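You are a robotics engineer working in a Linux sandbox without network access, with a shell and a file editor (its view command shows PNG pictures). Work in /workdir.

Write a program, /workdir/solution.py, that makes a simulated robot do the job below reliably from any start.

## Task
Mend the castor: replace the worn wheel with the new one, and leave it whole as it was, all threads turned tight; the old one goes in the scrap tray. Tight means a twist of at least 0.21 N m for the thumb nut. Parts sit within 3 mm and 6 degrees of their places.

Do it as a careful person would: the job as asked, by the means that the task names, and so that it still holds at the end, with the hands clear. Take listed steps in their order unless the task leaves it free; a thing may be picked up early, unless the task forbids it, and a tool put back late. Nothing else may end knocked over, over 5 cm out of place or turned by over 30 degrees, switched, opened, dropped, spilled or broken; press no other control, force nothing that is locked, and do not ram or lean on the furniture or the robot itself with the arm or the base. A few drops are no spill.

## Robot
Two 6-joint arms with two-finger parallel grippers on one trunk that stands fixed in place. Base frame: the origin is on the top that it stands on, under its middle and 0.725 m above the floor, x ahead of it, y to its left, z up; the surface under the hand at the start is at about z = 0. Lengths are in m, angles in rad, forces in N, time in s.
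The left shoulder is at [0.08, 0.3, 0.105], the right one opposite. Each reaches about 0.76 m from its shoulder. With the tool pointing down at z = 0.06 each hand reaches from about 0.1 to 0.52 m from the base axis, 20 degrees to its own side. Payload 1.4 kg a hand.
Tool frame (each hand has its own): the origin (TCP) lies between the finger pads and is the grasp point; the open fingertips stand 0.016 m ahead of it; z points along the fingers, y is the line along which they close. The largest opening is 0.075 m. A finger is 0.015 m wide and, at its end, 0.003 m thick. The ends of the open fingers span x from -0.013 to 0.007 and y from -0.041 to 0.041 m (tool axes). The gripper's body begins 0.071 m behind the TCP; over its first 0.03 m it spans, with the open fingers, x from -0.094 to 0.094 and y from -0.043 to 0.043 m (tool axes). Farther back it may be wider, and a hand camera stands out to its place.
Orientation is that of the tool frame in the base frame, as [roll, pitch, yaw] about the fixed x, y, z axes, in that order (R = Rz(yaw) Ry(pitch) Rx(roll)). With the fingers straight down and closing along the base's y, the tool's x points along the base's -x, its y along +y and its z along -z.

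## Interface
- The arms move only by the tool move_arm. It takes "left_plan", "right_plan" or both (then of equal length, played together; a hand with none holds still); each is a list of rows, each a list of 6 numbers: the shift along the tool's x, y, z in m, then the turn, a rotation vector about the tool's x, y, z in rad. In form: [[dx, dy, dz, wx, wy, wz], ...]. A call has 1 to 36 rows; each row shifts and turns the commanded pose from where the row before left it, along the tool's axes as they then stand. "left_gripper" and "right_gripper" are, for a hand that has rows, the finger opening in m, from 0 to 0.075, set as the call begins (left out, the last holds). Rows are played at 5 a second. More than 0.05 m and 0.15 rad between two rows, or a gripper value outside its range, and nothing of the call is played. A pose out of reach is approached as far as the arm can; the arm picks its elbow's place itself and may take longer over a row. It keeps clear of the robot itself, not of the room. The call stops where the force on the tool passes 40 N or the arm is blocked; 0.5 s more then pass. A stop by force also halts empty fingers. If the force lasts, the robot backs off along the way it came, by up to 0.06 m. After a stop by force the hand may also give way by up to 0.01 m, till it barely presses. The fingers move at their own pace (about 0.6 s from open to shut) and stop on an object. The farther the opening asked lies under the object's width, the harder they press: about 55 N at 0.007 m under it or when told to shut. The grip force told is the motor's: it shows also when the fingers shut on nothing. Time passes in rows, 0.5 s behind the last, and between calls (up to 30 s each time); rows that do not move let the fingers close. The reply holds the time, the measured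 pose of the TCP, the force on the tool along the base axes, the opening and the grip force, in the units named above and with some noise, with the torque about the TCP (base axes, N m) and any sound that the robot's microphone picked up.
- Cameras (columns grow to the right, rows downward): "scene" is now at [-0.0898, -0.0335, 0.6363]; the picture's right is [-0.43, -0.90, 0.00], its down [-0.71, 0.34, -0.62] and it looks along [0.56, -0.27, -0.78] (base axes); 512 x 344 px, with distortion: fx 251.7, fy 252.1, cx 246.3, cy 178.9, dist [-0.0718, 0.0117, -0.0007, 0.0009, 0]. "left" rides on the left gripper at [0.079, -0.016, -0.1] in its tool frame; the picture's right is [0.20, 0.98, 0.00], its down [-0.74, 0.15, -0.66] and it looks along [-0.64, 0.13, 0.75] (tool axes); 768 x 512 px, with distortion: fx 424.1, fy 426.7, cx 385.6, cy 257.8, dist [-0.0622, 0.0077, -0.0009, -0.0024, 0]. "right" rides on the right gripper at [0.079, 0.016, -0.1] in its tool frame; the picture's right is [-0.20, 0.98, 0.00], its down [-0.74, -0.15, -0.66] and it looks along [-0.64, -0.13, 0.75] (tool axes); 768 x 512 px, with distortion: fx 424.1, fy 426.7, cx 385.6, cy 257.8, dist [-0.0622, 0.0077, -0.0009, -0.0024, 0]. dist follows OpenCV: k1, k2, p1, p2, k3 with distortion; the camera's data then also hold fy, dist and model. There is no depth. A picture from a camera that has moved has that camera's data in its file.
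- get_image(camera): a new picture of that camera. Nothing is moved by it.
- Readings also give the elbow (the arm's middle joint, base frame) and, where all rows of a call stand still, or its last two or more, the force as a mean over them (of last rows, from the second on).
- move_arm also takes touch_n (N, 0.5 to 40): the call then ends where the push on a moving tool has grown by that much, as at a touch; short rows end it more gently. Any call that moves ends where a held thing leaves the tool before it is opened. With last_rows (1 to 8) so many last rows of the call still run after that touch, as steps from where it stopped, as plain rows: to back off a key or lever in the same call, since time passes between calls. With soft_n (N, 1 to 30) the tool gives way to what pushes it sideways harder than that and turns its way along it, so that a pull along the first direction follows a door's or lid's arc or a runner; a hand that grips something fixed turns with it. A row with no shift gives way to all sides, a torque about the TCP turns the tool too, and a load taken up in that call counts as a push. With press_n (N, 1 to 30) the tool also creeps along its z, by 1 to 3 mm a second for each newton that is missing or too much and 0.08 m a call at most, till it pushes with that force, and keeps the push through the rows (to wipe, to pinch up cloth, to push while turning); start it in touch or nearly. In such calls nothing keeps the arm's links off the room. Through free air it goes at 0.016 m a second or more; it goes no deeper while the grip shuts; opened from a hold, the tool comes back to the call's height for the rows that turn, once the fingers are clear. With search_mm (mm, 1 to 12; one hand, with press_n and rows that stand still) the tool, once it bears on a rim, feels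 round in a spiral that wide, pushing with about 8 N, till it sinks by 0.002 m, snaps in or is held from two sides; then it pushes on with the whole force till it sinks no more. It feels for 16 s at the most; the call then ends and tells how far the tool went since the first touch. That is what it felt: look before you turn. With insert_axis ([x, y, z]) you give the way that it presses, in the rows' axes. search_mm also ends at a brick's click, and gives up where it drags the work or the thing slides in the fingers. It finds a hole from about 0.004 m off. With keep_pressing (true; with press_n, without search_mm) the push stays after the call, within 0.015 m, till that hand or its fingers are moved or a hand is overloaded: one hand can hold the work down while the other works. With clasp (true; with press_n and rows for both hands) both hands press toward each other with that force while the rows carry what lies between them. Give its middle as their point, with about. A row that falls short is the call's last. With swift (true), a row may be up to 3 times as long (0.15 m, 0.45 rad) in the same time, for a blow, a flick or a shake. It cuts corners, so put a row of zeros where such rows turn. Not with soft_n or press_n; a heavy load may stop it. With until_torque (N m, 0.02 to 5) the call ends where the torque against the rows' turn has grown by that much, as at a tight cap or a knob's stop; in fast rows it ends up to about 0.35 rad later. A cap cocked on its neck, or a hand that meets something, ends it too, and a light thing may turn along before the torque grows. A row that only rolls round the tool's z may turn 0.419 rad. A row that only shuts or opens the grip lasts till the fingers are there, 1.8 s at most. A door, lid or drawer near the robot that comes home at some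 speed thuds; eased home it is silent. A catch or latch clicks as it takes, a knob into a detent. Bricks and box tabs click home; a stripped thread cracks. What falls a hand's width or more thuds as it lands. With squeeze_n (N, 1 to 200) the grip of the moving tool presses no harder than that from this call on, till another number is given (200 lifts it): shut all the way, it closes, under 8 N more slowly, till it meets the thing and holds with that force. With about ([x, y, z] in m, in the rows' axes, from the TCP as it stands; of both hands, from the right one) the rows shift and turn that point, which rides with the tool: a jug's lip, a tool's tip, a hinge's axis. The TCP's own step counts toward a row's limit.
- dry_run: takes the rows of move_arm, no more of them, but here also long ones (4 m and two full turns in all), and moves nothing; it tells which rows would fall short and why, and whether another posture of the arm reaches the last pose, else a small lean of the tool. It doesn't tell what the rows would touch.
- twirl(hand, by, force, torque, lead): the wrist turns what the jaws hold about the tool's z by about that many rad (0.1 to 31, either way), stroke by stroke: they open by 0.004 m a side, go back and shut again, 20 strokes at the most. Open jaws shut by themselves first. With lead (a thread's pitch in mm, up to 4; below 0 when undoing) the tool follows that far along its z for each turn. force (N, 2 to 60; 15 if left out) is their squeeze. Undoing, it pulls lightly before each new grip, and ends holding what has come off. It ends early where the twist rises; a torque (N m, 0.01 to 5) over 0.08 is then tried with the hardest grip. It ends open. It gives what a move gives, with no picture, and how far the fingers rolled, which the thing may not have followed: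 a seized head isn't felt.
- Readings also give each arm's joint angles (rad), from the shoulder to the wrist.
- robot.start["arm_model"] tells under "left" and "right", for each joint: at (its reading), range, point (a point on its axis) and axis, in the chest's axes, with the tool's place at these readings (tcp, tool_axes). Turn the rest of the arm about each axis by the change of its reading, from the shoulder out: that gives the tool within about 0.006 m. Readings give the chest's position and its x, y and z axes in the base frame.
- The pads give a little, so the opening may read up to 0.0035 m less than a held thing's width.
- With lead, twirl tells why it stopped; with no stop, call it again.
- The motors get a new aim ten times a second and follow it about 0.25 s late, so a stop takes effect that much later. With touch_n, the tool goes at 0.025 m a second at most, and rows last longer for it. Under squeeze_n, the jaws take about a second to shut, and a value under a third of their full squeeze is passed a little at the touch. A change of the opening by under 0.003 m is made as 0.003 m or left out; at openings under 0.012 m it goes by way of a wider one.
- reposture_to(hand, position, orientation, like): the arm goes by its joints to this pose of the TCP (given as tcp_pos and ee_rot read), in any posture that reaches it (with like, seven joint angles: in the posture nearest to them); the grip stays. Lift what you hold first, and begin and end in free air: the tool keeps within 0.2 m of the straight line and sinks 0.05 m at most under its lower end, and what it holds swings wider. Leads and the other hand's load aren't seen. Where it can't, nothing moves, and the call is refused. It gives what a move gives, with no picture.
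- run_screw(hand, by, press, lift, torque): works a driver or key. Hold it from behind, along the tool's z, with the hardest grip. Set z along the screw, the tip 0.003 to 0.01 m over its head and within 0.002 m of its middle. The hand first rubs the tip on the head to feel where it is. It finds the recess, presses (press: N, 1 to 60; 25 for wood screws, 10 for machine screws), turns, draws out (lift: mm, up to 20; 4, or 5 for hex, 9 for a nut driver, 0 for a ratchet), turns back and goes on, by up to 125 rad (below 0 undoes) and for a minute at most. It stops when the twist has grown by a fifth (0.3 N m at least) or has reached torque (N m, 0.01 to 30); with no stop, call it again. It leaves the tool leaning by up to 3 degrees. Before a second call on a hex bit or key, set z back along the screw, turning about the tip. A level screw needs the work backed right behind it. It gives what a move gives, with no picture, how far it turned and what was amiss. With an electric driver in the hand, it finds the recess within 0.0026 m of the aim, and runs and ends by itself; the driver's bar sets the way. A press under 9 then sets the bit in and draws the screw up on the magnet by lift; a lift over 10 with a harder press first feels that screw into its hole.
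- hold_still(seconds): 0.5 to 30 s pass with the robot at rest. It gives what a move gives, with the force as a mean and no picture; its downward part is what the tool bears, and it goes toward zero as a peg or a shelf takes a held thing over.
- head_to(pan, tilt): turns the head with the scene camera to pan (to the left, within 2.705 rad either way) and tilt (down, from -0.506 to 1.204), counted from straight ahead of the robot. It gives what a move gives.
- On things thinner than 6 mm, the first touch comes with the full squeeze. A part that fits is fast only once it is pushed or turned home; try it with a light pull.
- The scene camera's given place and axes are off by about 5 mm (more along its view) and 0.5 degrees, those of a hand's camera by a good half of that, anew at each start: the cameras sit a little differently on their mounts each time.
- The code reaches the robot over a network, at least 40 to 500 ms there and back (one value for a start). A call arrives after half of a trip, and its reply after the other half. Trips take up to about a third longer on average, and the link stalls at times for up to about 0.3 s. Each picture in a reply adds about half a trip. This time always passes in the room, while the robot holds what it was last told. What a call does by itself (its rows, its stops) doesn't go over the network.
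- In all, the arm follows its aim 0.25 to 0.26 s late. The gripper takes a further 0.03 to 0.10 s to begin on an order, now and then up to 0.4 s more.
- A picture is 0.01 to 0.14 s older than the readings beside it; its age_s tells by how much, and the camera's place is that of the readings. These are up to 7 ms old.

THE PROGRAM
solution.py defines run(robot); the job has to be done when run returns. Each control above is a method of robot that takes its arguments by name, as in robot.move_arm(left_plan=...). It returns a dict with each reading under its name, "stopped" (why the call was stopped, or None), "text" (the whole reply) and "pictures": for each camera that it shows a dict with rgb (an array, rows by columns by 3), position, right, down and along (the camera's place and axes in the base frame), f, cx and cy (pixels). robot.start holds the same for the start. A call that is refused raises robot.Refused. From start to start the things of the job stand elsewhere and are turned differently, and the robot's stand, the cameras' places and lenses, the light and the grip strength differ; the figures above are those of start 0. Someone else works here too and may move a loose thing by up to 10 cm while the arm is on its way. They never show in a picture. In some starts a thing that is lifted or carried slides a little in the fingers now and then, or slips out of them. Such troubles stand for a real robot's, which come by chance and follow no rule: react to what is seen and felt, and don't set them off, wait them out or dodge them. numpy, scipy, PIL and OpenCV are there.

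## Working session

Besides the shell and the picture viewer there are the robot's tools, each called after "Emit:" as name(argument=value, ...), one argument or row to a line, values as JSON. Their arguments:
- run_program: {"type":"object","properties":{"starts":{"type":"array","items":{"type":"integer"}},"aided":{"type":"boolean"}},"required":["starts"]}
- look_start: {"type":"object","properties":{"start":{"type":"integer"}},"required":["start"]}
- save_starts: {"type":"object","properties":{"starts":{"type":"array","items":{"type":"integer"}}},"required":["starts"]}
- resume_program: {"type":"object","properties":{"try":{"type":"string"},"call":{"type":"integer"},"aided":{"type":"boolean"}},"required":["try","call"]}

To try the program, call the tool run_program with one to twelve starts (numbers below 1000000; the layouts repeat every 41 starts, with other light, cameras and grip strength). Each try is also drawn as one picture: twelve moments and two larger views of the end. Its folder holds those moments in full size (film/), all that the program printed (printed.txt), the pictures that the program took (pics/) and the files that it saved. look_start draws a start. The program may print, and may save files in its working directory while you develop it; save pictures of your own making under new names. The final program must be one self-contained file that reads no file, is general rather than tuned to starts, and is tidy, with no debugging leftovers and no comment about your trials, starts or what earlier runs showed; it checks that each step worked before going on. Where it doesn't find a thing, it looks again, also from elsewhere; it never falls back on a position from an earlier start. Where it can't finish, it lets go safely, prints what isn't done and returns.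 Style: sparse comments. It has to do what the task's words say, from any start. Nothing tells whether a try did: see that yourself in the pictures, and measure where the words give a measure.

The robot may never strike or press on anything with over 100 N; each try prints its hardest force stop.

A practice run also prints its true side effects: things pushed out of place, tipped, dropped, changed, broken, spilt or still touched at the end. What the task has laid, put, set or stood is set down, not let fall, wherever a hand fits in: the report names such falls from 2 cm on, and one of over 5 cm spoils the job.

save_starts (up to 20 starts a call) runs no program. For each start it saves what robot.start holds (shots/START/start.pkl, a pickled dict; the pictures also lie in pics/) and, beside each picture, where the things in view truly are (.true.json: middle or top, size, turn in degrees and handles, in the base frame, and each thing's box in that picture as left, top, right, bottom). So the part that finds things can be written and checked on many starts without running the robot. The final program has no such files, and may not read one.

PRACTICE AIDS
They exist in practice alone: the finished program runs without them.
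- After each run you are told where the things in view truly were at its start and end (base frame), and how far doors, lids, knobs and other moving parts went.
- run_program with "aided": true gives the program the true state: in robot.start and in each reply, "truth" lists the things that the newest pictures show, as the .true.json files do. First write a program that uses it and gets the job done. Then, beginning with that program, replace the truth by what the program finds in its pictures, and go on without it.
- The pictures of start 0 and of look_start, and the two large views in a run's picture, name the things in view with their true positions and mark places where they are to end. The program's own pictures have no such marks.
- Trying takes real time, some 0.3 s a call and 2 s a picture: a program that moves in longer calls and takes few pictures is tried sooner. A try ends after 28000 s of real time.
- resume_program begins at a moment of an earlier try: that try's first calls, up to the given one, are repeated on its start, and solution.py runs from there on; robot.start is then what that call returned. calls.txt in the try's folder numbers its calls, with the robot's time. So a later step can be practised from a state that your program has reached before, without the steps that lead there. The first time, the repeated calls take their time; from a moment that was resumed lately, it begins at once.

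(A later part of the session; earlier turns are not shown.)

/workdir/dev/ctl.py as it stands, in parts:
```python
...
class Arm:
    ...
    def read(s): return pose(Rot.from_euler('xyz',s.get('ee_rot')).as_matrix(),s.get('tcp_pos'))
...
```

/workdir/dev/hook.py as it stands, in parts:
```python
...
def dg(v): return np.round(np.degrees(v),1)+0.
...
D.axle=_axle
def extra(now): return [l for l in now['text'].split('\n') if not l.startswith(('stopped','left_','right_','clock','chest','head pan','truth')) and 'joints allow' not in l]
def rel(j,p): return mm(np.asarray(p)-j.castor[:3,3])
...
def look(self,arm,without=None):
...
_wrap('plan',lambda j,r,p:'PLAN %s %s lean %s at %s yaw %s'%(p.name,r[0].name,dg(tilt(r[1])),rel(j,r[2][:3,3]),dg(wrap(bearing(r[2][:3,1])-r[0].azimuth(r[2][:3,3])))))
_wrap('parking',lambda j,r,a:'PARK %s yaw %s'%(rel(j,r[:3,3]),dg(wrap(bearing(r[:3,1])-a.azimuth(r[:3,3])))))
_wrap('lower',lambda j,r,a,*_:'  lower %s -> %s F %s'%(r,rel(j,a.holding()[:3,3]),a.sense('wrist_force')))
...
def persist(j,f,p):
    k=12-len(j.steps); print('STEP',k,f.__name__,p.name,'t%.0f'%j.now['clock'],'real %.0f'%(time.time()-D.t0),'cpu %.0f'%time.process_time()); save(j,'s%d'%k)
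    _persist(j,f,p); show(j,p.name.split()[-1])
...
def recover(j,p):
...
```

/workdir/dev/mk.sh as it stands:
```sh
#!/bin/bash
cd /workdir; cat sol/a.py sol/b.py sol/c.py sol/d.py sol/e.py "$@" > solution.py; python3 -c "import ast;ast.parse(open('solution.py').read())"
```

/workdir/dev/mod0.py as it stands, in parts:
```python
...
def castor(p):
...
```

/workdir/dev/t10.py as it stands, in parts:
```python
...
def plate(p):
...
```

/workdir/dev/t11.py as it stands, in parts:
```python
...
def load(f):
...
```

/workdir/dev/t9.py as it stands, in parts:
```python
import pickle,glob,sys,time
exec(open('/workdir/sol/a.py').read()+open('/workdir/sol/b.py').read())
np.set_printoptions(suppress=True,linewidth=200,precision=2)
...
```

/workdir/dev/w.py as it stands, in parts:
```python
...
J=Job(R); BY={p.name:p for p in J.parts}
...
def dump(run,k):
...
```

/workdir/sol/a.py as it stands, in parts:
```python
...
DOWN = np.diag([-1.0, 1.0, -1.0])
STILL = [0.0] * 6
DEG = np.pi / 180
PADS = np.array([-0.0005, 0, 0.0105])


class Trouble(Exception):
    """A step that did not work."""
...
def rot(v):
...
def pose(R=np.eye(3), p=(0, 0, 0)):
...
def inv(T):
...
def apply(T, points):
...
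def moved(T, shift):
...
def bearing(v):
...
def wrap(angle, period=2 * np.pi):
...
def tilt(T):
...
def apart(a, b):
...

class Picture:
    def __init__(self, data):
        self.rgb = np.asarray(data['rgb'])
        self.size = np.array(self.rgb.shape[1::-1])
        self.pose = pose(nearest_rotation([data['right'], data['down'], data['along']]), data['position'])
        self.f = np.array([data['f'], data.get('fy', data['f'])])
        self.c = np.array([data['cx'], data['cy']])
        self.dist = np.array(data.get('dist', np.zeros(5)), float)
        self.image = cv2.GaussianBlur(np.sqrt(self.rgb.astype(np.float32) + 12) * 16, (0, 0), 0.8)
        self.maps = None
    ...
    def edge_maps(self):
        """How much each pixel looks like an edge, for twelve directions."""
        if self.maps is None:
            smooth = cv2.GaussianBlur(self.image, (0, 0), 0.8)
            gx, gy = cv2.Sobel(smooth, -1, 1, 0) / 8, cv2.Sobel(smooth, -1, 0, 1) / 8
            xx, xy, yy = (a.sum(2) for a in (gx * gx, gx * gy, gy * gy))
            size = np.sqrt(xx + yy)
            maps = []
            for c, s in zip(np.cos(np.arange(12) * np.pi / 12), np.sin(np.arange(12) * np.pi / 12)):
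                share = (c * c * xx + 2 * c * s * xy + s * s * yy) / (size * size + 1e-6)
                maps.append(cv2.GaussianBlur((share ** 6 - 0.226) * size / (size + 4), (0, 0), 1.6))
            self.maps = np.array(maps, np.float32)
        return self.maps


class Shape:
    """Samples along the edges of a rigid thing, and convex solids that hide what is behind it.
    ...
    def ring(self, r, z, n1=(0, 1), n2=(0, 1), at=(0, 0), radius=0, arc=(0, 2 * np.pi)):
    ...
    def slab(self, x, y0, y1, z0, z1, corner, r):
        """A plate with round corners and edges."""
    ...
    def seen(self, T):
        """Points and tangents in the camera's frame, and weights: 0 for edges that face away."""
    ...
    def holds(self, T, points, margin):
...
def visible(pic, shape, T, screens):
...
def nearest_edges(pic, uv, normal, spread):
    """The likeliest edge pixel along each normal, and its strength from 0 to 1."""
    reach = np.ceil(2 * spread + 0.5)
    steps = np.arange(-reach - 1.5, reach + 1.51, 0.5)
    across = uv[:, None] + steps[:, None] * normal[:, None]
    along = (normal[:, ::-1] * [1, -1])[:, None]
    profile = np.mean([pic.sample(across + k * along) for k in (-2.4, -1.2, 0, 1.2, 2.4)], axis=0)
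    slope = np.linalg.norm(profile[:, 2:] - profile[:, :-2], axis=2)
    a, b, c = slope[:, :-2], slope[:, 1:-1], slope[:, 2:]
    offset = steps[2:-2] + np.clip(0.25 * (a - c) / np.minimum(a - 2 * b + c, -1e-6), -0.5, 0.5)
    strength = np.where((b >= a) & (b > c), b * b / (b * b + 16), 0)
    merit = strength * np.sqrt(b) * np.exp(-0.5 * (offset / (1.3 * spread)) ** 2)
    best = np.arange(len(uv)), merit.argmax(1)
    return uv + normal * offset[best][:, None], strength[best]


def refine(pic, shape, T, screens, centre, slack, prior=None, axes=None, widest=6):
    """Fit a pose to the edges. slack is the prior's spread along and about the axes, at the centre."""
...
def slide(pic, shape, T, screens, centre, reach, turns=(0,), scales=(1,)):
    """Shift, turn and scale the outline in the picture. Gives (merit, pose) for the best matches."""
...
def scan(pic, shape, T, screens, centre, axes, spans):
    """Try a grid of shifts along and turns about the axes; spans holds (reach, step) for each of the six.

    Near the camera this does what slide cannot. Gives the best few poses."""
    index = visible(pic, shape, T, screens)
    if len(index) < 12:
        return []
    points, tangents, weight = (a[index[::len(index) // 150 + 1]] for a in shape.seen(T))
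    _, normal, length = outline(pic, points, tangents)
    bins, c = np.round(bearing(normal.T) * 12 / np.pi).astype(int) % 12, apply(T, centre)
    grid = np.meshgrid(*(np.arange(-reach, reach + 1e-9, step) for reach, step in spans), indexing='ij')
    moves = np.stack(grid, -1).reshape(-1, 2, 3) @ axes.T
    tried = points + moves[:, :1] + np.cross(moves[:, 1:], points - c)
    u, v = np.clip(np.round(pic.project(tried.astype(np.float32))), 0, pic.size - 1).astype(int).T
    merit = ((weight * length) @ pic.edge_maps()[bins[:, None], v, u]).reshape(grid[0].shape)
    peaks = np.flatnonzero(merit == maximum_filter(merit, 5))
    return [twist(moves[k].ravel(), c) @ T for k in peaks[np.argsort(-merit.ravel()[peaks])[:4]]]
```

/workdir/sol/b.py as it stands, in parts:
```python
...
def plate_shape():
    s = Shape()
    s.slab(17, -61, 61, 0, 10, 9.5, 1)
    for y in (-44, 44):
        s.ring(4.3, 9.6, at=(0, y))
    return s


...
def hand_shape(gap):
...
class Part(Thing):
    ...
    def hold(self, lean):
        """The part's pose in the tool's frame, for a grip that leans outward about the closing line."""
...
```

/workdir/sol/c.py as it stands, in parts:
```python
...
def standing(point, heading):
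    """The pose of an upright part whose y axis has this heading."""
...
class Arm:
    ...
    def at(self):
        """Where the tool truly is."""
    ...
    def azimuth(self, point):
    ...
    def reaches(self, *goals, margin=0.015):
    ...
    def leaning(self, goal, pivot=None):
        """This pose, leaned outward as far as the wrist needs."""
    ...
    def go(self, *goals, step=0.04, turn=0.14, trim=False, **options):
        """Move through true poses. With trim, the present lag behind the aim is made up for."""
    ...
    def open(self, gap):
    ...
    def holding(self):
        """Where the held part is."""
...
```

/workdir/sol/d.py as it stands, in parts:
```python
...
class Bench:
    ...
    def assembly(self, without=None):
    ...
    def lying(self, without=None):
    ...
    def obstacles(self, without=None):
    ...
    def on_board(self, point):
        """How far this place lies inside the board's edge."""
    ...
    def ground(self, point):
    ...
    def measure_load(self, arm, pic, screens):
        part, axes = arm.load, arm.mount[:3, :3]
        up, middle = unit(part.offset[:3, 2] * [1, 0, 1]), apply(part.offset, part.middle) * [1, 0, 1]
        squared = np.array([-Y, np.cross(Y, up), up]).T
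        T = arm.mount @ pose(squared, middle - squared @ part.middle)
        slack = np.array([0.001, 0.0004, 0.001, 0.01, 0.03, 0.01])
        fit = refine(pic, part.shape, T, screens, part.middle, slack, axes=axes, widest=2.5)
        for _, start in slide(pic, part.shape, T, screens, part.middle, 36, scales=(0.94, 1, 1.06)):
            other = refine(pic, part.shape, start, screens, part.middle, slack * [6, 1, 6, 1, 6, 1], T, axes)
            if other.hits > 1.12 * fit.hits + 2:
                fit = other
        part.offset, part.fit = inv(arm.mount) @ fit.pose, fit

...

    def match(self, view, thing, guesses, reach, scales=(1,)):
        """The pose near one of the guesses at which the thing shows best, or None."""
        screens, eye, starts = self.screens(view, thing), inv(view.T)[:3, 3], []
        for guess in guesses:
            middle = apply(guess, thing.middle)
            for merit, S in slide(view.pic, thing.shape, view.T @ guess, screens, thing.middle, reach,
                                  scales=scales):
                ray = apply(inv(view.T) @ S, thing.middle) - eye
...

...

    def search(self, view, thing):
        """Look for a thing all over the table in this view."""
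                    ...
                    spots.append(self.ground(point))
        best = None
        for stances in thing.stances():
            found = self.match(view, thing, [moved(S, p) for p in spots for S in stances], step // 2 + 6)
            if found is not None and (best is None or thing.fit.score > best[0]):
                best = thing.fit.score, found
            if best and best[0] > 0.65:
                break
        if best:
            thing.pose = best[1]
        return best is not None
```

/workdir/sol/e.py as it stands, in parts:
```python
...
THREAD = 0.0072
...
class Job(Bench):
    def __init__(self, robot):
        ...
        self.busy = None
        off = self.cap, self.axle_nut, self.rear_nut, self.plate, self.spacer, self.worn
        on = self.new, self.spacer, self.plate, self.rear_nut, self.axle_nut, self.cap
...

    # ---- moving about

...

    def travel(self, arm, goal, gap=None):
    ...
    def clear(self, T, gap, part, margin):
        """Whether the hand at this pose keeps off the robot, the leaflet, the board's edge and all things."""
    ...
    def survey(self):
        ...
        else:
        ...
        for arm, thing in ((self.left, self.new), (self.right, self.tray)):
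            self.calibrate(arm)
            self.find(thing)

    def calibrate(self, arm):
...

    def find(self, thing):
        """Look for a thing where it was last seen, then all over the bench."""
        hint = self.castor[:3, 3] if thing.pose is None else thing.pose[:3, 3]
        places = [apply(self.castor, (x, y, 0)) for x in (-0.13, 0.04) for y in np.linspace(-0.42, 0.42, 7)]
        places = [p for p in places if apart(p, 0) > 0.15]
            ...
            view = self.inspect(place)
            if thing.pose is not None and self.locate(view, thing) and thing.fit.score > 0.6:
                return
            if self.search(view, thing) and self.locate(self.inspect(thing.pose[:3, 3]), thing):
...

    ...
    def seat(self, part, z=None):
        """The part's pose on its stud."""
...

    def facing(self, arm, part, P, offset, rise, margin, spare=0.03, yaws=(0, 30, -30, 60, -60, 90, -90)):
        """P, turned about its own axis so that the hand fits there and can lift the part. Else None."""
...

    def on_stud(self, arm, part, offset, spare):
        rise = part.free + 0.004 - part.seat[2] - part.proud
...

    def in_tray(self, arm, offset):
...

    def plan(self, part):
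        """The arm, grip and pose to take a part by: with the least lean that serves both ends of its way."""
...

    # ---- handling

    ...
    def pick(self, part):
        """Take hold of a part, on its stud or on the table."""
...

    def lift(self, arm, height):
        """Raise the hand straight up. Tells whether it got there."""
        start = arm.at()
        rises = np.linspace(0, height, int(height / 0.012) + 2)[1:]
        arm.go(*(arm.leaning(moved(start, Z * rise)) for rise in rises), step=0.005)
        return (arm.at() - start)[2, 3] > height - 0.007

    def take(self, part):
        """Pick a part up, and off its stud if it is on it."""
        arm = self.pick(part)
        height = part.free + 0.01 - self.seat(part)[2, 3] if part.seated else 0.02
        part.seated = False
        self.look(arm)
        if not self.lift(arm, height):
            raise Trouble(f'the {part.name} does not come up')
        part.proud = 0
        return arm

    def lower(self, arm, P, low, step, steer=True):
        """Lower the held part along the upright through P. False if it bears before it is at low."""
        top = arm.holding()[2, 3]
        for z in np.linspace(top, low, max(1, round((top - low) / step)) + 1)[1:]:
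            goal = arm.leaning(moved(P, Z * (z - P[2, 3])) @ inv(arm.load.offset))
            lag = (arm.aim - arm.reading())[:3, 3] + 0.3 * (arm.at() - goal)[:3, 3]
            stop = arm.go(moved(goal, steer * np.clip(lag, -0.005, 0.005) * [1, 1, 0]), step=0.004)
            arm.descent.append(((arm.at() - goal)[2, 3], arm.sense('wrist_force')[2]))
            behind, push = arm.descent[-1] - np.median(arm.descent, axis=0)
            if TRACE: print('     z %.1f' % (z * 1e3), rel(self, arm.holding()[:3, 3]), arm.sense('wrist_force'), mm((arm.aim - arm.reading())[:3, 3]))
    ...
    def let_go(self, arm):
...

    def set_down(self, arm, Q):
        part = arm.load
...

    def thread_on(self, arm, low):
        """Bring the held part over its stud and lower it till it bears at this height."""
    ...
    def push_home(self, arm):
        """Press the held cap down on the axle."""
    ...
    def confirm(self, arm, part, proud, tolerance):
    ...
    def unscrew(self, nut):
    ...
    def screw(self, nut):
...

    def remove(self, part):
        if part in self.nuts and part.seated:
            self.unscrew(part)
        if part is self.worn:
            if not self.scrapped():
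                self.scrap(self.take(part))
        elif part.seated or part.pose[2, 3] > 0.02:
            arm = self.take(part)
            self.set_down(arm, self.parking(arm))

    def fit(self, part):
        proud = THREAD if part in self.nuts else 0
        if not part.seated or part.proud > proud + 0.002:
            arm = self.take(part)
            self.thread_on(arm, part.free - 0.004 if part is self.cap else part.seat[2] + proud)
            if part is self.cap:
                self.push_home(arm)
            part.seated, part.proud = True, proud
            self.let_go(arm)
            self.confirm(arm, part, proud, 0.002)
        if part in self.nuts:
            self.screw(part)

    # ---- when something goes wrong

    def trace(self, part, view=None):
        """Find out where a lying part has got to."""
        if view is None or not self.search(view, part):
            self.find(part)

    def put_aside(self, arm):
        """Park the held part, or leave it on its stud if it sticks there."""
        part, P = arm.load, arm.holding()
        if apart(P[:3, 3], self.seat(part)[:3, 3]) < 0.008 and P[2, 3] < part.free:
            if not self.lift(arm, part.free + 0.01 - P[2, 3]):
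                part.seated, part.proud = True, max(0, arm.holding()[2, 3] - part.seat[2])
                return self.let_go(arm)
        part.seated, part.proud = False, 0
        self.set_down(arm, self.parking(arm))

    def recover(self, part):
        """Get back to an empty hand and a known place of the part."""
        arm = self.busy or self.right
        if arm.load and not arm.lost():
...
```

View /workdir/pics/m.png

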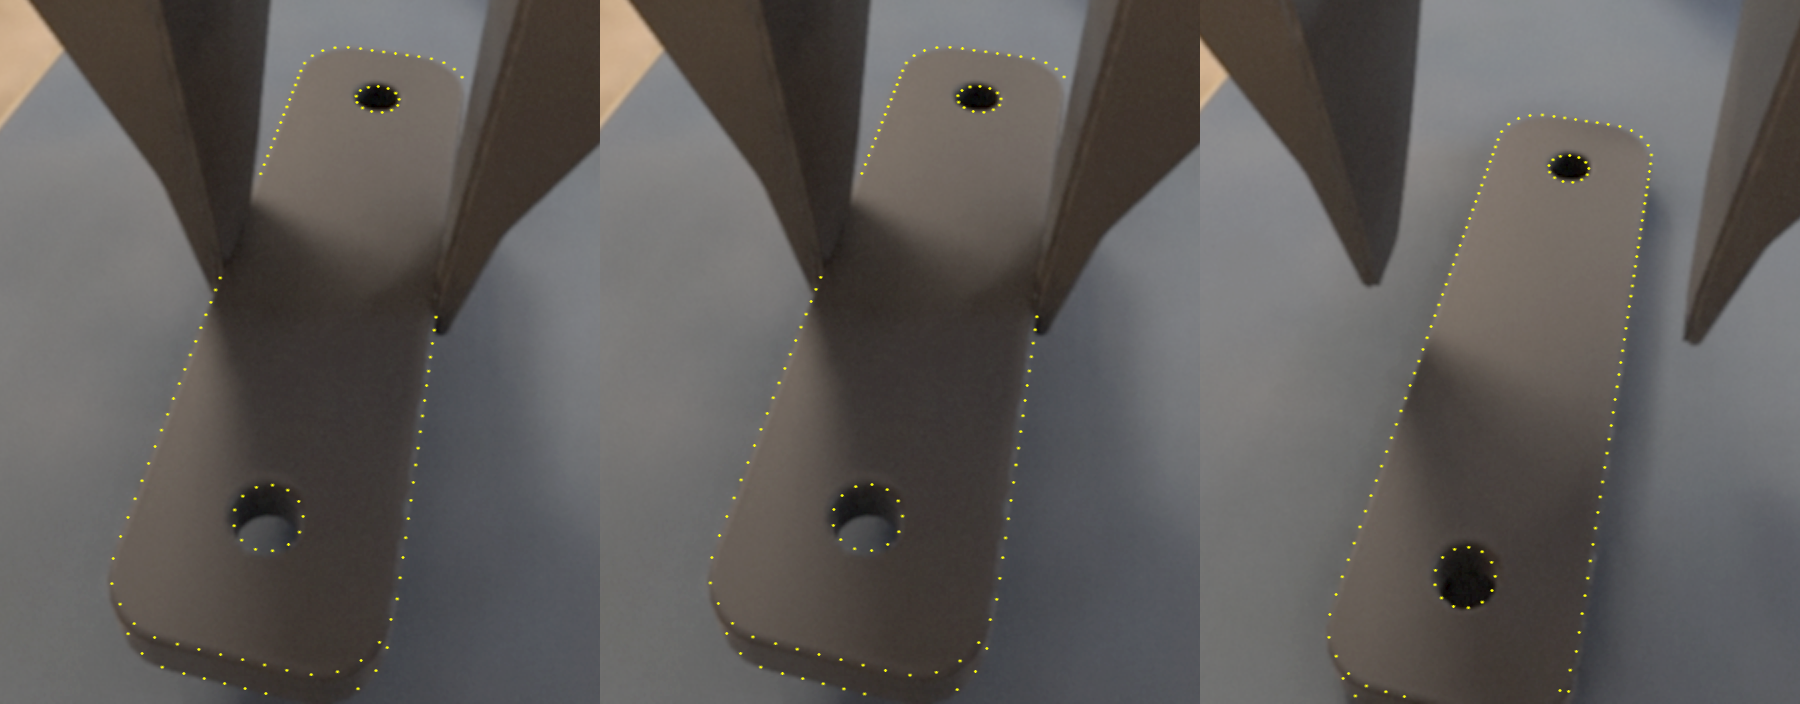

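```bash
cd /workdir; cat > dev/t15.py <<'E'
import sys,time; A=sys.argv[1:]; sys.argv=['x']; __name__='q'
exec(open('/workdir/dev/w.py').read())
np.set_printoptions(suppress=True,linewidth=200)
cases=[]
for f in sorted(glob.glob('runs/0[12]*/p*.pkl')):
    r=f.split('/')[1]
    if int(r[:3])<17: continue
    d=pickle.load(open(f,'rb'))
    if 'seats' not in d: continue
    held=d['load'] and d['load'][0]=='side plate'; s,P=d['parts']['side plate']
    if held: T=d['M']@d['load'][1]
    elif not s and P is not None: T=d['T']@P
    elif s and not d['parts']['rear nut'][0] and not d['parts']['axle nut'][0] and not d['load']: T=d['T']@d['castor']@pose(p=J.plate.seat)
    else: continue
    if np.linalg.norm((inv(d['M'])@T)[:3,3])>.06: continue
    pic=Picture(d['pic']); scr=[(hand_shape(d['gap']),d['M'],.0006)]
    S=scan(pic,J.plate.shape,T,scr,J.plate.middle,d['M'][:3,:3],[(.008,.001),(.003,.001),(.008,.001),(0,1),(0,1),(0,1)])
    if not S: continue
    fit=refine(pic,J.plate.shape,S[0],scr,J.plate.middle,[.005]*3+[.05]*3,widest=2.5); print(f,held,'%.2f/%d'%(fit.score,fit.hits)); cases.append((pic,scr,fit.pose))
def shape(p):
    s=Shape(); s.slab(p[0],-p[1],p[1],p[7],10,p[2],p[3])
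    for y in(-44,44): s.ring(p[4],p[5],at=(0,y))
    return s
def cost(p):
    sh=shape(p); return np.mean([refine(pic,sh,T,scr,J.plate.middle,[.005]*3+[.05]*3,widest=1.5).score for pic,scr,T in cases])
p=np.array([17,61,9.5,1,4.3,9.6,0,0.]); best=cost(p); print(best)
for st in(.4,.2,.1):
  for rep in range(2):
    for k in(0,1,2,3,4,5,7):
        for sg in(-1,1):
            while True:
                q=p.copy(); q[k]+=sg*st
                if q[3]<.05: break
                c=cost(q)
                if c<=best: break
                p,best=q,c
  print(p,best,flush=True)
E
python3 dev/t15.py
```

```text
runs/017_start3/p033.pkl None 0.64/85
runs/017_start3/p034.pkl None 0.65/85
runs/017_start3/p035.pkl None 0.67/86
runs/017_start3/p036.pkl True 0.65/63
runs/017_start3/p037.pkl True 0.70/68
runs/017_start3/p038.pkl True 0.73/74
runs/017_start3/p039.pkl None 0.80/103
runs/021_start3/p073.pkl None 0.75/90
runs/021_start3/p074.pkl None 0.76/89
runs/021_start3/p075.pkl None 0.73/84
runs/021_start3/p076.pkl True 0.75/68
runs/021_start3/p077.pkl True 0.72/66
runs/021_start3/p078.pkl True 0.69/62
runs/021_start3/p079.pkl True 0.66/59
runs/021_start3/p080.pkl True 0.67/60
runs/021_start3/p081.pkl None 0.71/82
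runs/025_start24/p027.pkl None 0.66/77
runs/025_start24/p028.pkl None 0.63/73
runs/025_start24/p029.pkl True 0.62/54
runs/025_start6/p034.pkl None 0.58/63
runs/025_start6/p035.pkl None 0.60/70
runs/025_start6/p036.pkl True 0.60/55
runs/025_start6/p037.pkl True 0.48/46
runs/025_start6/p038.pkl None 0.51/42
0.6676461169050437
[17.  61.   9.5  1.   4.3  9.6  0.   0. ] 0.6676461169050437
[16.8 60.8  9.7  1.   4.3  9.6  0.  -0.4] 0.6699582681078153
[16.9 60.9  9.8  1.1  4.4  9.6  0.  -0.3] 0.673485271727493
```

```bash
cd /workdir; python3 - <<'E'
s=open('/workdir/sol/a.py').read()
s=s.replace("""    strength = np.where((b >= a) & (b > c), b * b / (b * b + 16), 0)
""","""    strength = np.where((b >= a) & (b > c), b * b / (b * b + faint(profile[:, 2:-2]) ** 2), 0)
""")
s=s.replace("""* size / (size + 4), (0, 0), 1.6))""","""* weight, (0, 0), 1.6))""")
s=s.replace("""            maps = []
""","""            weight, maps = size / (size + faint(smooth)), []
""")
s=s.replace("""class Picture:
""",'''def faint(image):
    """The slope at which an edge counts half: lower in the dark."""
    return np.clip(FK * image.mean(-1), 2, 4)


class Picture:
''')
s=s.replace("DEG = np.pi / 180\n","DEG = np.pi / 180\nFK = 0.02\n")
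open('/workdir/sol/a.py','w').write(s)
s=open('/workdir/sol/b.py').read()
s=s.replace("s.slab(17, -61, 61, 0, 10, 9.5, 1)","s.slab(16.9, -60.9, 60.9, 0, 10, 9.8, 1.1)").replace("s.ring(4.3, 9.6, at=(0, y))","s.ring(4.4, 9.6, at=(0, y))")
open('/workdir/sol/b.py','w').write(s)
E
cat > dev/t16.py <<'E'
import sys,time; A=sys.argv[1:]; sys.argv=['x']; __name__='q'
exec(open('/workdir/dev/w.py').read())
np.set_printoptions(suppress=True,linewidth=200,precision=2)
rng=np.random.default_rng(0); res={}
for run,ks in(('25_6',range(0,63,2)),('25_1',range(0,40,2)),('25_24',range(0,30,2)),('21',range(56,84,2))):
  for k in ks:
    try: d,pic,scr=dump(run,k)
    except FileNotFoundError: continue
    for p in J.parts: p.proud=0
    items=[('castor',J.assembly(),d['T']@d['castor'],np.array([0,-.04,.08]))]+[(p.name.split()[-1],p.shape,d['T']@p.pose,p.middle) for p in J.parts if not p.seated and p.pose is not None]
    for n,sh,T,c in items:
        if len(visible(pic,sh,T,scr))<.35*sh.seen(T)[2].sum() or np.linalg.norm(T[:3,3])>.3: continue
        offs=[d['T'][:3,:3]@(rot(Z*rng.uniform(0,7))@X*.04) for _ in range(4)]
        for FK in(1,.02):
            sl=[.01,.01,.003,.03,.03,.1]; f=refine(pic,sh,T,scr,c,sl,axes=d['T'][:3,:3])
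            g=max(refine(pic,sh,moved(T,o),scr,c,sl,axes=d['T'][:3,:3]).score for o in offs)
            res.setdefault((n,FK),[]).append((f.score,g))
for k in sorted(res): a=np.array(res[k]); print(k,len(a),'true',np.percentile(a[:,0],[0,10,50,90]),'false',np.percentile(a[:,1],[50,90,100]))
FK=.02
E
python3 dev/t16.py; python3 dev/t14.py
```

```text
('cap', 0.02) 11 true [0.35 0.78 0.89 0.96] false [0.13 0.17 0.2 ]
('cap', 1) 11 true [0.35 0.77 0.87 0.93] false [0.11 0.14 0.17]
('castor', 0.02) 30 true [0.67 0.7  0.76 0.78] false [0.2  0.24 0.35]
('castor', 1) 30 true [0.64 0.65 0.72 0.75] false [0.17 0.21 0.31]
('nut', 0.02) 6 true [0.15 0.16 0.53 0.74] false [0.15 0.25 0.31]
('nut', 1) 6 true [0.13 0.14 0.5  0.71] false [0.13 0.19 0.24]
('plate', 0.02) 2 true [0.56 0.59 0.68 0.77] false [0.34 0.36 0.36]
('plate', 1) 2 true [0.49 0.52 0.63 0.75] false [0.29 0.35 0.36]
('spacer', 0.02) 2 true [0.83 0.83 0.84 0.85] false [0.18 0.23 0.25]
('spacer', 1) 2 true [0.83 0.83 0.84 0.85] false [0.16 0.19 0.2 ]
('wheel', 0.02) 4 true [0.86 0.86 0.86 0.9 ] false [0.21 0.23 0.24]
('wheel', 1) 4 true [0.81 0.81 0.82 0.87] false [0.16 0.19 0.2 ]
prev 0.57/53.0 [ 0.8  0.2 18.9] [ 0.3 -0.7  0.5]
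0.41493988037109375
scan 0.58/53.5 [ 0.7  0.2 19.1] [ 0.2 -0.8  0.5]
scan 0.30/28.9 [-1.6  0.4 11.7] [  0.1 -11.6   0.2]
scan 0.38/33.8 [ 2.7  0.4 24.9] [0.2 7.3 0.2]
scan 0.29/28.6 [-5.2  0.2 22.5] [ 0.1 -9.8  0.3]
0.4030618667602539
0.60/66.5 [ 36.5 203.8   7. ]
0.38/46.1 [ 36.6 194.9   6.8]
0.10/9.6 [ 27.7 188.8  10.1]
0.16/17.5 [ 31.3 211.3   3.9]
```

```bash
cd /workdir; python3 - <<'E'
s=open('sol/a.py').read()
s=s.replace("FK = 0.02\n","").replace("FK * image","0.02 * image")
s=s.replace('''    """Try a grid of shifts along and turns about the axes; spans holds (reach, step) for each of the six.

    Near the camera this does what slide cannot. Gives the best few poses."""''','''    """Try a grid of shifts along the axes and turns about them, each span as (step, count either way).

    Gives the best few poses."""''')
s=s.replace("np.arange(-reach, reach + 1e-9, step) for reach, step in spans","step * np.arange(-count, count + 1) for step, count in spans")
open('sol/a.py','w').write(s)

s=open('sol/d.py').read()
s=s.replace('''        for _, start in slide(pic, part.shape, T, screens, part.middle, 36, scales=(0.94, 1, 1.06)):
            other = refine(pic, part.shape, start, screens, part.middle, slack * [6, 1, 6, 1, 6, 1], T, axes)
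''','''        spans = [(0.001, 10), FIXED, (0.001, 10), FIXED, (0.0012 / part.radius, 12 if part.radius > 0.03 else 4), FIXED]
        for start in scan(pic, part.shape, T, screens, part.middle, axes, spans):
            other = refine(pic, part.shape, start, screens, part.middle, slack * [6, 1, 6, 1, 6, 1], T, axes, 2.5)
''')
i=s.index("    def match(self"); j=s.index("    def search(self")
s=s[:i]+'''    def best_fit(self, view, thing, starts):
        """The best fit from these pairs of start and prior, if it is good enough."""
        screens, swing, fits = self.screens(view, thing), 0.15 if isinstance(thing, Wheel) else 0.03, []
        for start, prior in starts:
            fit = refine(view.pic, thing.shape, view.T @ start, screens, thing.middle,
                         [0.02, 0.02, 0.003, swing, swing, 0.2], view.T @ prior, view.T[:3, :3])
            if fit.score > 0.45 and fit.hits > 0.2 * thing.shape.seen(fit.pose)[2].sum():
                fits.append(fit)
        thing.fit = max(fits, key=lambda f: f.hits * f.score, default=None)
        return thing.fit

    def match(self, view, thing, guesses, reach):
        screens, eye, starts = self.screens(view, thing), inv(view.T)[:3, 3], []
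        for guess in guesses:
            middle = apply(guess, thing.middle)
            for merit, S in slide(view.pic, thing.shape, view.T @ guess, screens, thing.middle, reach):
                ray = apply(inv(view.T) @ S, thing.middle) - eye
                level = eye + ray * (middle[2] - eye[2]) / ray[2]
                if all(apart(level, t.pose[:3, 3]) > 0.012 for t in self.lying(thing) if t is not self.tray):
                    starts.append((merit, moved(guess, eye + ray - middle), moved(guess, level - middle)))
        return self.best_fit(view, thing, [s[1:] for s in sorted(starts, key=lambda s: -s[0])[:8]])

    def locate(self, view, thing):
        """Measure a lying thing where it is expected."""
        T = view.T @ thing.pose
        step = 4 * np.linalg.norm(T[:3, 3]) / view.pic.f[0]
        spans = [(step, 12), (step, 12), (0.003, 2), FIXED, FIXED, (0.03, 2 * (len(thing.turns) > 1))]
        starts = [T] + scan(view.pic, thing.shape, T, self.screens(view, thing), thing.middle, view.T[:3, :3], spans)
        fit = self.best_fit(view, thing, [(inv(view.T) @ S, thing.pose) for S in starts])
        if fit:
            thing.pose = inv(view.T) @ fit.pose
        return bool(fit)

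'''+s[j:]
i=s.index("        best = None\n        for stances")
s=s[:i]+'''        best = None
        for stances in thing.stances():
            fit = self.match(view, thing, [moved(S, p) for p in spots for S in stances], step // 2 + 6)
            if fit and (best is None or fit.score > best.score):
                best = fit
            if best and best.score > 0.7:
                break
        if best:
            thing.pose, thing.fit = inv(view.T) @ best.pose, best
        return bool(best)


'''
open('sol/d.py','w').write(s)
s=open('sol/a.py').read()
s=s.replace("STILL = [0.0] * 6\n","STILL = [0.0] * 6\nFIXED = 0, 0\n")
open('sol/a.py','w').write(s)

s=open('sol/e.py').read()
def cut(a,b,new):
    global s
    i=s.index(a); j=s.index(b,i); s=s[:i]+new+s[j:]
cut("        off = self.cap,","    # ---- moving about",'''        self.blocked = []
        self.steps = [(self.remove, p) for p in (self.cap, self.axle_nut, self.rear_nut, self.plate, self.spacer)]
        self.steps += [(self.scrap, self.worn)]
        self.steps += [(self.fit, p) for p in (self.new, self.spacer, self.plate, *self.nuts, self.cap)]
        self.steps += [(self.check, self.worn)]

''')
s=s.replace('''            self.calibrate(arm)
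            self.find(thing)
''','''            hidden = arm.at()[:3, 3]
            self.calibrate(arm)
            self.find(thing, hidden)
''')
s=s.replace('''    def find(self, thing):
        """Look for a thing where it was last seen, then all over the bench."""
        hint = self.castor[:3, 3] if thing.pose is None else thing.pose[:3, 3]
''','''    def find(self, thing, hint=None):
        """Look for a thing where it was last seen, then all over the bench."""
        if thing.pose is not None or hint is None:
            hint = (self.castor if thing.pose is None else thing.pose)[:3, 3]
''')
s=s.replace("thing.fit.score > 0.6:\n                return","thing.fit.score > 0.55:\n                return")
cut("    def facing(self","    def on_stud",'''    def serves(self, arm, part, P, offset, rise, margin, spare=0.03):
        """Whether the hand fits around the part at P and can lift it from there."""
        G = P @ inv(offset)
        return arm.reaches(G, moved(G, Z * rise), margin=spare) and self.clear(G, part.gap, part, margin)

    def facing(self, arm, part, P, offset, rise, margin, spare=0.03, yaws=(0, 30, -30, 60, -60, 90, -90)):
        """P, turned about its own axis as far as the part's symmetry lets it, to suit the hand. Else None."""
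        ahead = arm.azimuth(P[:3, 3]) - bearing(P[:3, 1])
        turns = ahead + np.array(yaws) * DEG
        if part is self.plate:
            turns = sorted((0, np.pi), key=lambda turn: abs(wrap(turn - ahead)))
        poses = (P @ pose(rot(Z * turn)) for turn in turns)
        return next((Q for Q in poses if self.serves(arm, part, Q, offset, rise, margin, spare)), None)

''')
cut("    def plan(self","    # ---- handling",'''    def room(self, part, P, margin):
        """Whether the part can lie level and free at P."""
        points = apply(P, part.shape.edges[::4, :3])
        inside = self.on_board(points)
        return ((inside.min() > 0.012 or inside.max() < -0.02)
                and apart(points, self.tray.pose[:3, 3]).min() > self.tray.radius
                and all(apart(P[:3, 3], place) > 0.08 for place in self.blocked)
                and not any(shape.holds(place, points, margin) for shape, place in self.obstacles(part)))

    def parking(self, arm, part, offset):
        """A free place near the castor for a part that is held so. Else None."""
        spots = [self.ground(apply(self.castor, (x, y, 0))) for x in np.arange(-0.2, 0.1, 0.018)
                 for y in np.arange(-0.42, 0.43, 0.02)]
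        spots = [p for p in spots if apart(p, 0) > 0.13 and apart(p, arm.pivots[0]) < 0.52
                 and min(apart(p, a.pivots[0]) for a in self.arms) > 0.19]
        home = self.seat(part)[:3, 3]
        for spot in sorted(spots, key=lambda p: apart(p, home) + 0.3 * apart(p, arm.pivots[0])):
            for yaw in np.array([0, 30, -30, 60, -60]) * DEG:
                Q = standing(spot, arm.azimuth(spot) + yaw)
                if self.room(part, Q, 0.025) and self.serves(arm, part, Q, offset, 0.04, 0.014):
                    return Q

    def plan(self, part):
        """The arm, grip and pose to take a part by: with the least lean that serves both ends of its way."""
        start, crowded = self.seat(part) if part.seated else part.pose, []
        for margin, spare in ((0.007, 0.14), (0.007, 0.04), (0.002, 0.04), (-0.002, 0.04)):
            for lean in np.arange(0, 34, 3) * DEG:
                for arm in sorted(self.arms, key=lambda a: apart(a.pivots[0], start[:3, 3])):
                    offset = part.hold(lean)
                    Q = self.on_stud(arm, part, offset, spare)
                    if arm in crowded or part is self.worn and self.in_tray(arm, offset) is None:
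                        continue
                    if not part.seated and (Q is not None or part is self.worn):
                        Q = self.facing(arm, part, start, offset, 0.035, margin)
                    if Q is None:
                        continue
                    if part.seated and not isinstance(part, Wheel) and self.parking(arm, part, offset) is None:
                        crowded.append(arm)
                    else:
                        return arm, offset, Q
        raise Trouble(f'no hand can get at the {part.name}')

''')
cut("    def lift(self","    def lower(self",'''    def lift(self, arm, height):
        start = arm.at()
        rises = np.linspace(0, height, int(abs(height) / 0.012) + 2)[1:]
        arm.go(*(arm.leaning(moved(start, Z * rise)) for rise in rises), step=0.005)

    def pull_off(self, arm):
        """Lift the held part off its stud. Tells whether it came off."""
        part = arm.load
        for _ in range(2):
            self.lift(arm, part.free + 0.012 - arm.holding()[2, 3])
            if arm.holding()[2, 3] > part.free + 0.003:
                part.proud = 0
                return True
        return False

    def take(self, part):
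        """Pick a part up, and off its stud if it is on it."""
        arm = self.pick(part)
        seated, part.seated = part.seated, False
        self.look(arm)
        if not seated:
            self.lift(arm, 0.02)
        elif not self.pull_off(arm):
            raise Trouble(f'the {part.name} does not come off')
        return arm

''')
cut("    def set_down(self","    def thread_on",'''    def set_down(self, arm, Q, hover=0.018):
        part = arm.load
        if Q is None:
            raise Trouble(f'there is no room to put the {part.name} down')
        self.blocked.append(Q[:3, 3])
        self.travel(arm, arm.leaning(moved(Q, Z * hover) @ inv(part.offset)))
        self.look(arm)
        self.lower(arm, Q, Q[2, 3] - 0.016, 0.0025)
        if arm.holding()[2, 3] > Q[2, 3] + 0.009:
            raise Trouble(f'the {part.name} came down on something')
        self.blocked.pop()
        part.pose = moved(Q, (arm.holding() - Q)[:3, 3] * [1, 1, 0])
        self.let_go(arm)
        view = self.look(arm)
        if not self.locate(view, part):
            self.trace(part, view)

    def park(self, arm):
        self.set_down(arm, self.parking(arm, arm.load, arm.load.offset))

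''')
cut("    def remove(self","    # ---- when something",'''    def remove(self, part):
        if part in self.nuts and part.seated:
            self.unscrew(part)
        if part.seated or part.pose[2, 3] > 0.02:
            self.park(self.take(part))

    def scrapped(self):
        P = self.worn.pose
        return P is not None and apart(P[:3, 3], self.tray.pose[:3, 3]) < 0.03 and tilt(P) < 7 * DEG

    def scrap(self, wheel):
        self.find(self.tray)
        if not self.scrapped():
            arm = self.take(wheel)
            self.set_down(arm, self.in_tray(arm, wheel.offset), 0.035)
        if not self.scrapped():
            raise Trouble('the worn wheel does not lie in the scrap tray')

    def check(self, wheel):
        self.find(wheel)
        self.scrap(wheel)

    def mount(self, arm):
        part = arm.load
        proud = THREAD if part in self.nuts else 0
        self.thread_on(arm, part.free - 0.004 if part is self.cap else part.seat[2] + proud)
        if part is self.cap:
            self.push_home(arm)
        part.seated, part.proud = True, proud
        self.let_go(arm)
        self.confirm(arm, part, proud, 0.002)

    def fit(self, part):
        if not part.seated or part.proud > 0.002 + THREAD * (part in self.nuts):
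            self.mount(self.take(part))
        if part in self.nuts:
            self.screw(part)

''')
cut("    def put_aside(self","    def recover(self",'''    def put_aside(self, arm):
        """Park the held part, or leave it on its stud if it sticks there."""
        part, P = arm.load, arm.holding()
        if apart(P[:3, 3], self.seat(part)[:3, 3]) < 0.008 and P[2, 3] < part.free and not self.pull_off(arm):
            part.seated, part.proud = True, max(0, arm.holding()[2, 3] - part.seat[2])
            return self.let_go(arm)
        part.seated, part.proud = False, 0
        if part is self.worn and not self.new.seated and self.on_stud(arm, part, part.offset, 0) is not None:
            self.mount(arm)
        else:
            self.park(arm)

''')
open('sol/e.py','w').write(s)
s=open('dev/hook.py').read()
s=s.replace("""lambda j,r,a:'PARK %s yaw %s'%(rel(j,r[:3,3]),dg(wrap(bearing(r[:3,1])-a.azimuth(r[:3,3]))))""","""lambda j,r,a,*_:'PARK none' if r is None else 'PARK %s yaw %s'%(rel(j,r[:3,3]),dg(wrap(bearing(r[:3,1])-a.azimuth(r[:3,3]))))""")
s=s.replace("k=12-len(j.steps)","k=13-len(j.steps)").replace("last=12","last=13")
s=s.replace("'joints allow' not in l]","'joints allow' not in l and 'stops so far' not in l]")
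open('dev/hook.py','w').write(s)
E
cat > dev/t17.py <<'E'
import pickle,glob,sys,json,time
exec(''.join(open('/workdir/sol/%s.py'%k).read() for k in 'abcde'))
np.set_printoptions(suppress=True,linewidth=200)
def truth(s):
    T={}
    for f in glob.glob('/workdir/shots/%d/pics/*.true.json'%s):
        d=json.load(open(f))
        for t in (d if isinstance(d,list) else d['things']): T[t['name']]=t
    return T
def setup(s):
    class R: start=pickle.load(open('/workdir/shots/%d/start.pkl'%s,'rb'))
    j=Job(R); T=truth(s); c=np.array(T['worn wheel']['centre'])*[1,1,0]; j.castor=pose(p=c); j.tray.pose=pose(p=c+[.01,-.335,.009])
    if 'new wheel' in T:
        t=T['new wheel']; m=np.array(t['centre']); R_=rot(-X*(t.get('tilt') or 0)*DEG); j.new.pose=pose(R_,m-R_@j.new.middle)
    return j
if __name__=='__main__':
  for s in map(int,sys.argv[1:]):
    j=setup(s); out=['%d (%.2f,%.3f) new %s |'%(s,*j.castor[:2,3],None if j.new.pose is None else np.round((j.new.pose-j.castor)[:2,3]*1e3))]; t0=time.time()
    try:
        for p in(j.cap,j.axle_nut,j.rear_nut,j.plate,j.spacer,j.worn):
            if p in j.nuts: p.proud=THREAD
            a,o,Q=j.plan(p); p.seated=False; p.proud=0
            p.pose=j.in_tray(a,o) if p is j.worn else j.parking(a,p,o)
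            out.append('%s:%s%d%s'%(p.name[:2],a.name[0],round(tilt(o)/DEG),'' if p is j.worn else '(%d,%d)'%tuple((p.pose-j.castor)[:2,3]*1e3)))
        out.append('|')
        for p in(j.new,j.spacer,j.plate,j.rear_nut,j.axle_nut,j.cap):
            if p.pose is not None: a,o,Q=j.plan(p); out.append('%s:%s%d'%(p.name[:2],a.name[0],round(tilt(o)/DEG)))
            p.seated=True; p.pose=None
    except Trouble as e: out.append('FAIL %s'%e)
    print(*out,'%.0fs'%(time.time()-t0),flush=True)
E
(python3 dev/t17.py $(seq 0 2 40) > /tmp/a.txt 2>&1 & python3 dev/t17.py $(seq 1 2 39) > /tmp/b.txt 2>&1; wait); cat /tmp/a.txt /tmp/b.txt | sort -n
```

```text
0 (0.30,-0.115) new [  8. 157.] | ca:r6(-128,-19) ax:r6(-146,60) re:r0(87,-199) si:r3(-146,160) sp:r6(-56,240) wo:r12 | ne:r12 sp:r6 si:r3 re:r0 ax:r6 ca:r6 9s
1 (0.25,0.035) new [-15. 353.] | ca:l6(-20,120) ax:l6(-146,80) re:r3(-146,-139) si:l9(69,120) sp:l6(-2,200) wo:r15 | ne:l12 sp:l6 si:l9 re:r3 ax:l6 ca:l6 9s
2 (0.30,-0.115) new [-38. 155.] | ca:r6(-128,-19) ax:r6(-146,60) re:r0(87,-199) si:r3(87,100) sp:r6(-146,120) wo:r12 | ne:r12 sp:r6 si:r3 re:r0 ax:r6 ca:r6 7s
3 (0.30,-0.015) new [-43. 396.] | ca:r9(-128,-39) ax:r9(-146,60) re:r3(-182,-99) si:r9(-164,140) sp:r9(-128,-119) wo:r15 | ne:l15 sp:r9 si:r9 re:r3 ax:r9 ca:r9 11s
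4 (0.25,-0.015) new [-36. 386.] | ca:r6(-128,-79) ax:r6(-56,120) re:r0(87,-199) si:r6(33,120) sp:l9(-128,120) wo:r12 | ne:l15 sp:r6 si:r6 re:r0 ax:r6 ca:r6 11s
5 (0.30,0.085) new [  2. 428.] | ca:l6(-38,120) ax:l6(-146,40) re:r9(-146,-139) si:l9(33,140) sp:l6(-164,-19) wo:r21 | ne:l12 sp:l6 si:l9 re:r9 ax:l6 ca:l6 8s
6 (0.30,0.085) new [-17. 471.] | ca:l6(-38,120) ax:l6(-146,40) re:r9(-146,-139) si:l9(33,140) sp:l6(-164,-19) wo:r21 | ne:l12 sp:l6 si:l9 re:r9 ax:l6 ca:l6 11s
7 (0.30,0.085) new [-58. 298.] | ca:l6(-38,120) ax:l6(-146,40) re:r9(-146,-139) si:l9(33,140) sp:l6(-164,-19) wo:r21 | ne:l12 sp:l6 si:l9 re:r9 ax:l6 ca:l6 8s
8 (0.30,-0.115) new [  6. 188.] | ca:r6(-128,-19) ax:r6(-146,60) re:r0(87,-199) si:r3(-146,160) sp:r6(69,100) wo:r12 | ne:r12 sp:r6 si:r3 re:r0 ax:r6 ca:r6 12s
9 (0.30,0.085) new [-68. 291.] | ca:l6(-38,120) ax:l6(-146,40) re:r9(-146,-139) si:l9(33,140) sp:l6(-164,-19) wo:r21 | ne:l12 sp:l6 si:l9 re:r9 ax:l6 ca:l6 9s
10 (0.30,-0.015) new [-77. 217.] | ca:r9(-128,-39) ax:r9(-146,60) re:r3(-182,-99) si:l18(33,140) sp:r9(-128,-119) wo:r15 | ne:l15 sp:r9 si:l18 re:r3 ax:r9 ca:r9 10s
11 (0.30,0.085) new [-91. 364.] | ca:l6(-38,120) ax:l6(-146,40) re:r9(-146,-139) si:l9(33,140) sp:l6(-164,-19) wo:r21 | ne:l12 sp:l6 si:l9 re:r9 ax:l6 ca:l6 7s
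12 (0.30,-0.015) new [-51. 417.] | ca:r9(-128,-39) ax:r9(-146,60) re:r3(-182,-99) si:r9(-164,140) sp:r9(-128,-119) wo:r15 | ne:l15 sp:r9 si:r9 re:r3 ax:r9 ca:r9 11s
13 (0.30,-0.115) new [-55. 162.] | ca:r6(-128,-19) ax:r6(-146,60) re:r0(87,-199) si:r3(87,100) sp:r6(-164,180) wo:r12 | ne:r12 sp:r6 si:r3 re:r0 ax:r6 ca:r6 9s
14 (0.25,0.035) new [-52. 413.] | ca:l6(-20,120) ax:l6(69,120) re:r3(-146,-139) si:l9(15,200) sp:l6(-128,60) wo:r15 | ne:l12 sp:l6 si:l9 re:r3 ax:l6 ca:l6 9s
15 (0.30,0.085) new [-91. 366.] | ca:l6(-38,120) ax:l6(-146,40) re:r9(-146,-139) si:l9(33,140) sp:l6(-164,-19) wo:r21 | ne:l12 sp:l6 si:l9 re:r9 ax:l6 ca:l6 9s
16 (0.30,-0.015) new [-57. 379.] | ca:r9(-128,-39) ax:r9(-146,60) re:r3(-182,-99) si:r9(-164,140) sp:r9(-128,-119) wo:r15 | ne:l15 sp:r9 si:r9 re:r3 ax:r9 ca:r9 11s
17 (0.30,-0.065) new [  5. 437.] | ca:r6(-128,-39) ax:r6(-20,120) re:r3(87,-199) si:r6(-146,80) sp:r6(51,120) wo:r12 | ne:l21 sp:r6 si:r6 re:r3 ax:r6 ca:r6 9s
18 (0.30,-0.015) new [-69. 468.] | ca:r9(-128,-39) ax:r9(-146,60) re:r3(-182,-99) si:r9(-164,140) sp:r9(-128,-119) wo:r15 | ne:l15 sp:r9 si:r9 re:r3 ax:r9 ca:r9 11s
19 (0.30,-0.115) new [-70. 159.] | ca:r6(-128,-19) ax:r6(-146,60) re:r0(87,-199) si:r3(87,100) sp:r6(33,180) wo:r12 | ne:r12 sp:r6 si:r3 re:r0 ax:r6 ca:r6 9s
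20 (0.30,-0.015) new [-37. 403.] | ca:r9(-128,-39) ax:r9(-146,60) re:r3(-182,-99) si:r9(-164,140) sp:r9(-128,-119) wo:r15 | ne:l15 sp:r9 si:r9 re:r3 ax:r9 ca:r9 11s
21 (0.30,0.085) new [-104.  289.] | ca:l6(-38,120) ax:l6(-146,40) re:r9(-146,-139) si:l9(33,140) sp:l6(-164,-19) wo:r21 | ne:l12 sp:l6 si:l9 re:r9 ax:l6 ca:l6 9s
22 (0.25,0.035) new [-18. 362.] | ca:l6(-20,120) ax:l6(-146,80) re:r3(-146,-139) si:l9(69,120) sp:l6(-2,200) wo:r15 | ne:l12 sp:l6 si:l9 re:r3 ax:l6 ca:l6 10s
23 (0.30,-0.015) new [-54. 406.] | ca:r9(-128,-39) ax:r9(-146,60) re:r3(-182,-99) si:r9(-164,140) sp:r9(-128,-119) wo:r15 | ne:l15 sp:r9 si:r9 re:r3 ax:r9 ca:r9 11s
24 (0.30,-0.115) new [-37. 146.] | ca:r6(-128,-19) ax:r6(-146,60) re:r0(87,-199) si:r3(87,100) sp:r6(-146,120) wo:r12 | ne:r12 sp:r6 si:r3 re:r0 ax:r6 ca:r6 8s
25 (0.30,-0.115) new [-79. 156.] | ca:r6(-128,-19) ax:r6(-146,60) re:r0(87,-199) si:r3(87,100) sp:r6(33,180) wo:r12 | ne:r12 sp:r6 si:r3 re:r0 ax:r6 ca:r6 8s
26 (0.30,0.085) new [-43. 335.] | ca:l6(-38,120) ax:l6(-146,40) re:r9(-146,-139) si:l9(33,140) sp:l6(-164,-19) wo:r21 | ne:l12 sp:l6 si:l9 re:r9 ax:l6 ca:l6 8s
27 (0.30,0.085) new [-64. 340.] | ca:l6(-38,120) ax:l6(-146,40) re:r9(-146,-139) si:l9(33,140) sp:l6(-164,-19) wo:r21 | ne:l12 sp:l6 si:l9 re:r9 ax:l6 ca:l6 9s
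28 (0.30,0.085) new [-19. 266.] | ca:l6(-38,120) ax:l6(-146,40) re:r9(-146,-139) si:l9(87,100) sp:l6(-164,-19) wo:r21 | ne:l12 sp:l6 si:l9 re:r9 ax:l6 ca:l6 10s
29 (0.30,-0.015) new [-27. 452.] | ca:r9(-128,-39) ax:r9(-146,60) re:r3(-182,-99) si:r9(-164,140) sp:r9(-128,-119) wo:r15 | ne:l15 sp:r9 si:r9 re:r3 ax:r9 ca:r9 11s
30 (0.30,-0.015) new [-75. 365.] | ca:r9(-128,-39) ax:r9(-146,-119) re:r3(87,-199) si:r9(-146,80) sp:r9(-38,140) wo:r15 | ne:l15 sp:r9 si:r9 re:r3 ax:r9 ca:r9 11s
31 (0.30,-0.115) new [-20. 468.] | ca:r6(-128,-19) ax:r6(-146,60) re:r0(87,-199) si:r3(-20,120) sp:r6(69,100) wo:r12 | ne:l24 sp:r6 si:r3 re:r0 ax:r6 ca:r6 9s
32 (0.30,-0.115) new [  6. 157.] | ca:r3(-146,0) ax:r6(-146,80) re:r0(87,-199) si:r3(-146,180) sp:r6(-56,240) wo:r12 | ne:r12 sp:r6 si:r3 re:r0 ax:r6 ca:r3 11s
33 (0.30,0.085) new [-22. 330.] | ca:l6(-38,120) ax:l6(-146,40) re:r9(-146,-139) si:l9(33,140) sp:l6(-164,-19) wo:r21 | ne:l12 sp:l6 si:l9 re:r9 ax:l6 ca:l6 8s
34 (0.25,-0.065) new [  2. 434.] | ca:r3(-146,-39) ax:r6(-38,120) re:r0(87,-199) si:r3(33,120) sp:r6(87,140) wo:r12 | ne:l18 sp:r6 si:r3 re:r0 ax:r6 ca:r3 9s
35 (0.30,-0.115) new [-87. 281.] | ca:r6(-128,-19) ax:r6(-146,60) re:r0(87,-199) si:r3(-20,120) sp:r6(69,100) wo:r12 | ne:r15 sp:r6 si:r3 re:r0 ax:r6 ca:r6 8s
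36 (0.30,-0.015) new [-60. 448.] | ca:r9(-128,-39) ax:r9(-146,60) re:r3(-182,-99) si:r9(-164,140) sp:r9(-128,-119) wo:r15 | ne:l15 sp:r9 si:r9 re:r3 ax:r9 ca:r9 10s
37 (0.30,0.035) new [-47. 340.] | ca:l9(-74,100) ax:l9(-2,120) re:r6(-146,-119) si:r12(-164,20) sp:l9(-38,160) wo:r18 | ne:l15 sp:l9 si:r12 re:r6 ax:l9 ca:l9 8s
38 (0.25,-0.065) new [-46. 408.] | ca:r3(-146,-39) ax:r6(-38,120) re:r0(87,-199) si:r3(33,120) sp:r6(87,140) wo:r12 | FAIL no hand can get at the new wheel 14s
39 (0.30,-0.115) new [-25. 191.] | ca:r6(-128,-19) ax:r6(-146,60) re:r0(87,-199) si:r3(87,100) sp:r6(-146,120) wo:r12 | ne:r12 sp:r6 si:r3 re:r0 ax:r6 ca:r6 9s
40 (0.30,0.085) new [-29. 430.] | ca:l6(-38,120) ax:l6(-146,40) re:r9(-146,-139) si:l9(33,140) sp:l6(-164,-19) wo:r21 | ne:l12 sp:l6 si:l9 re:r9 ax:l6 ca:l6 8s
```

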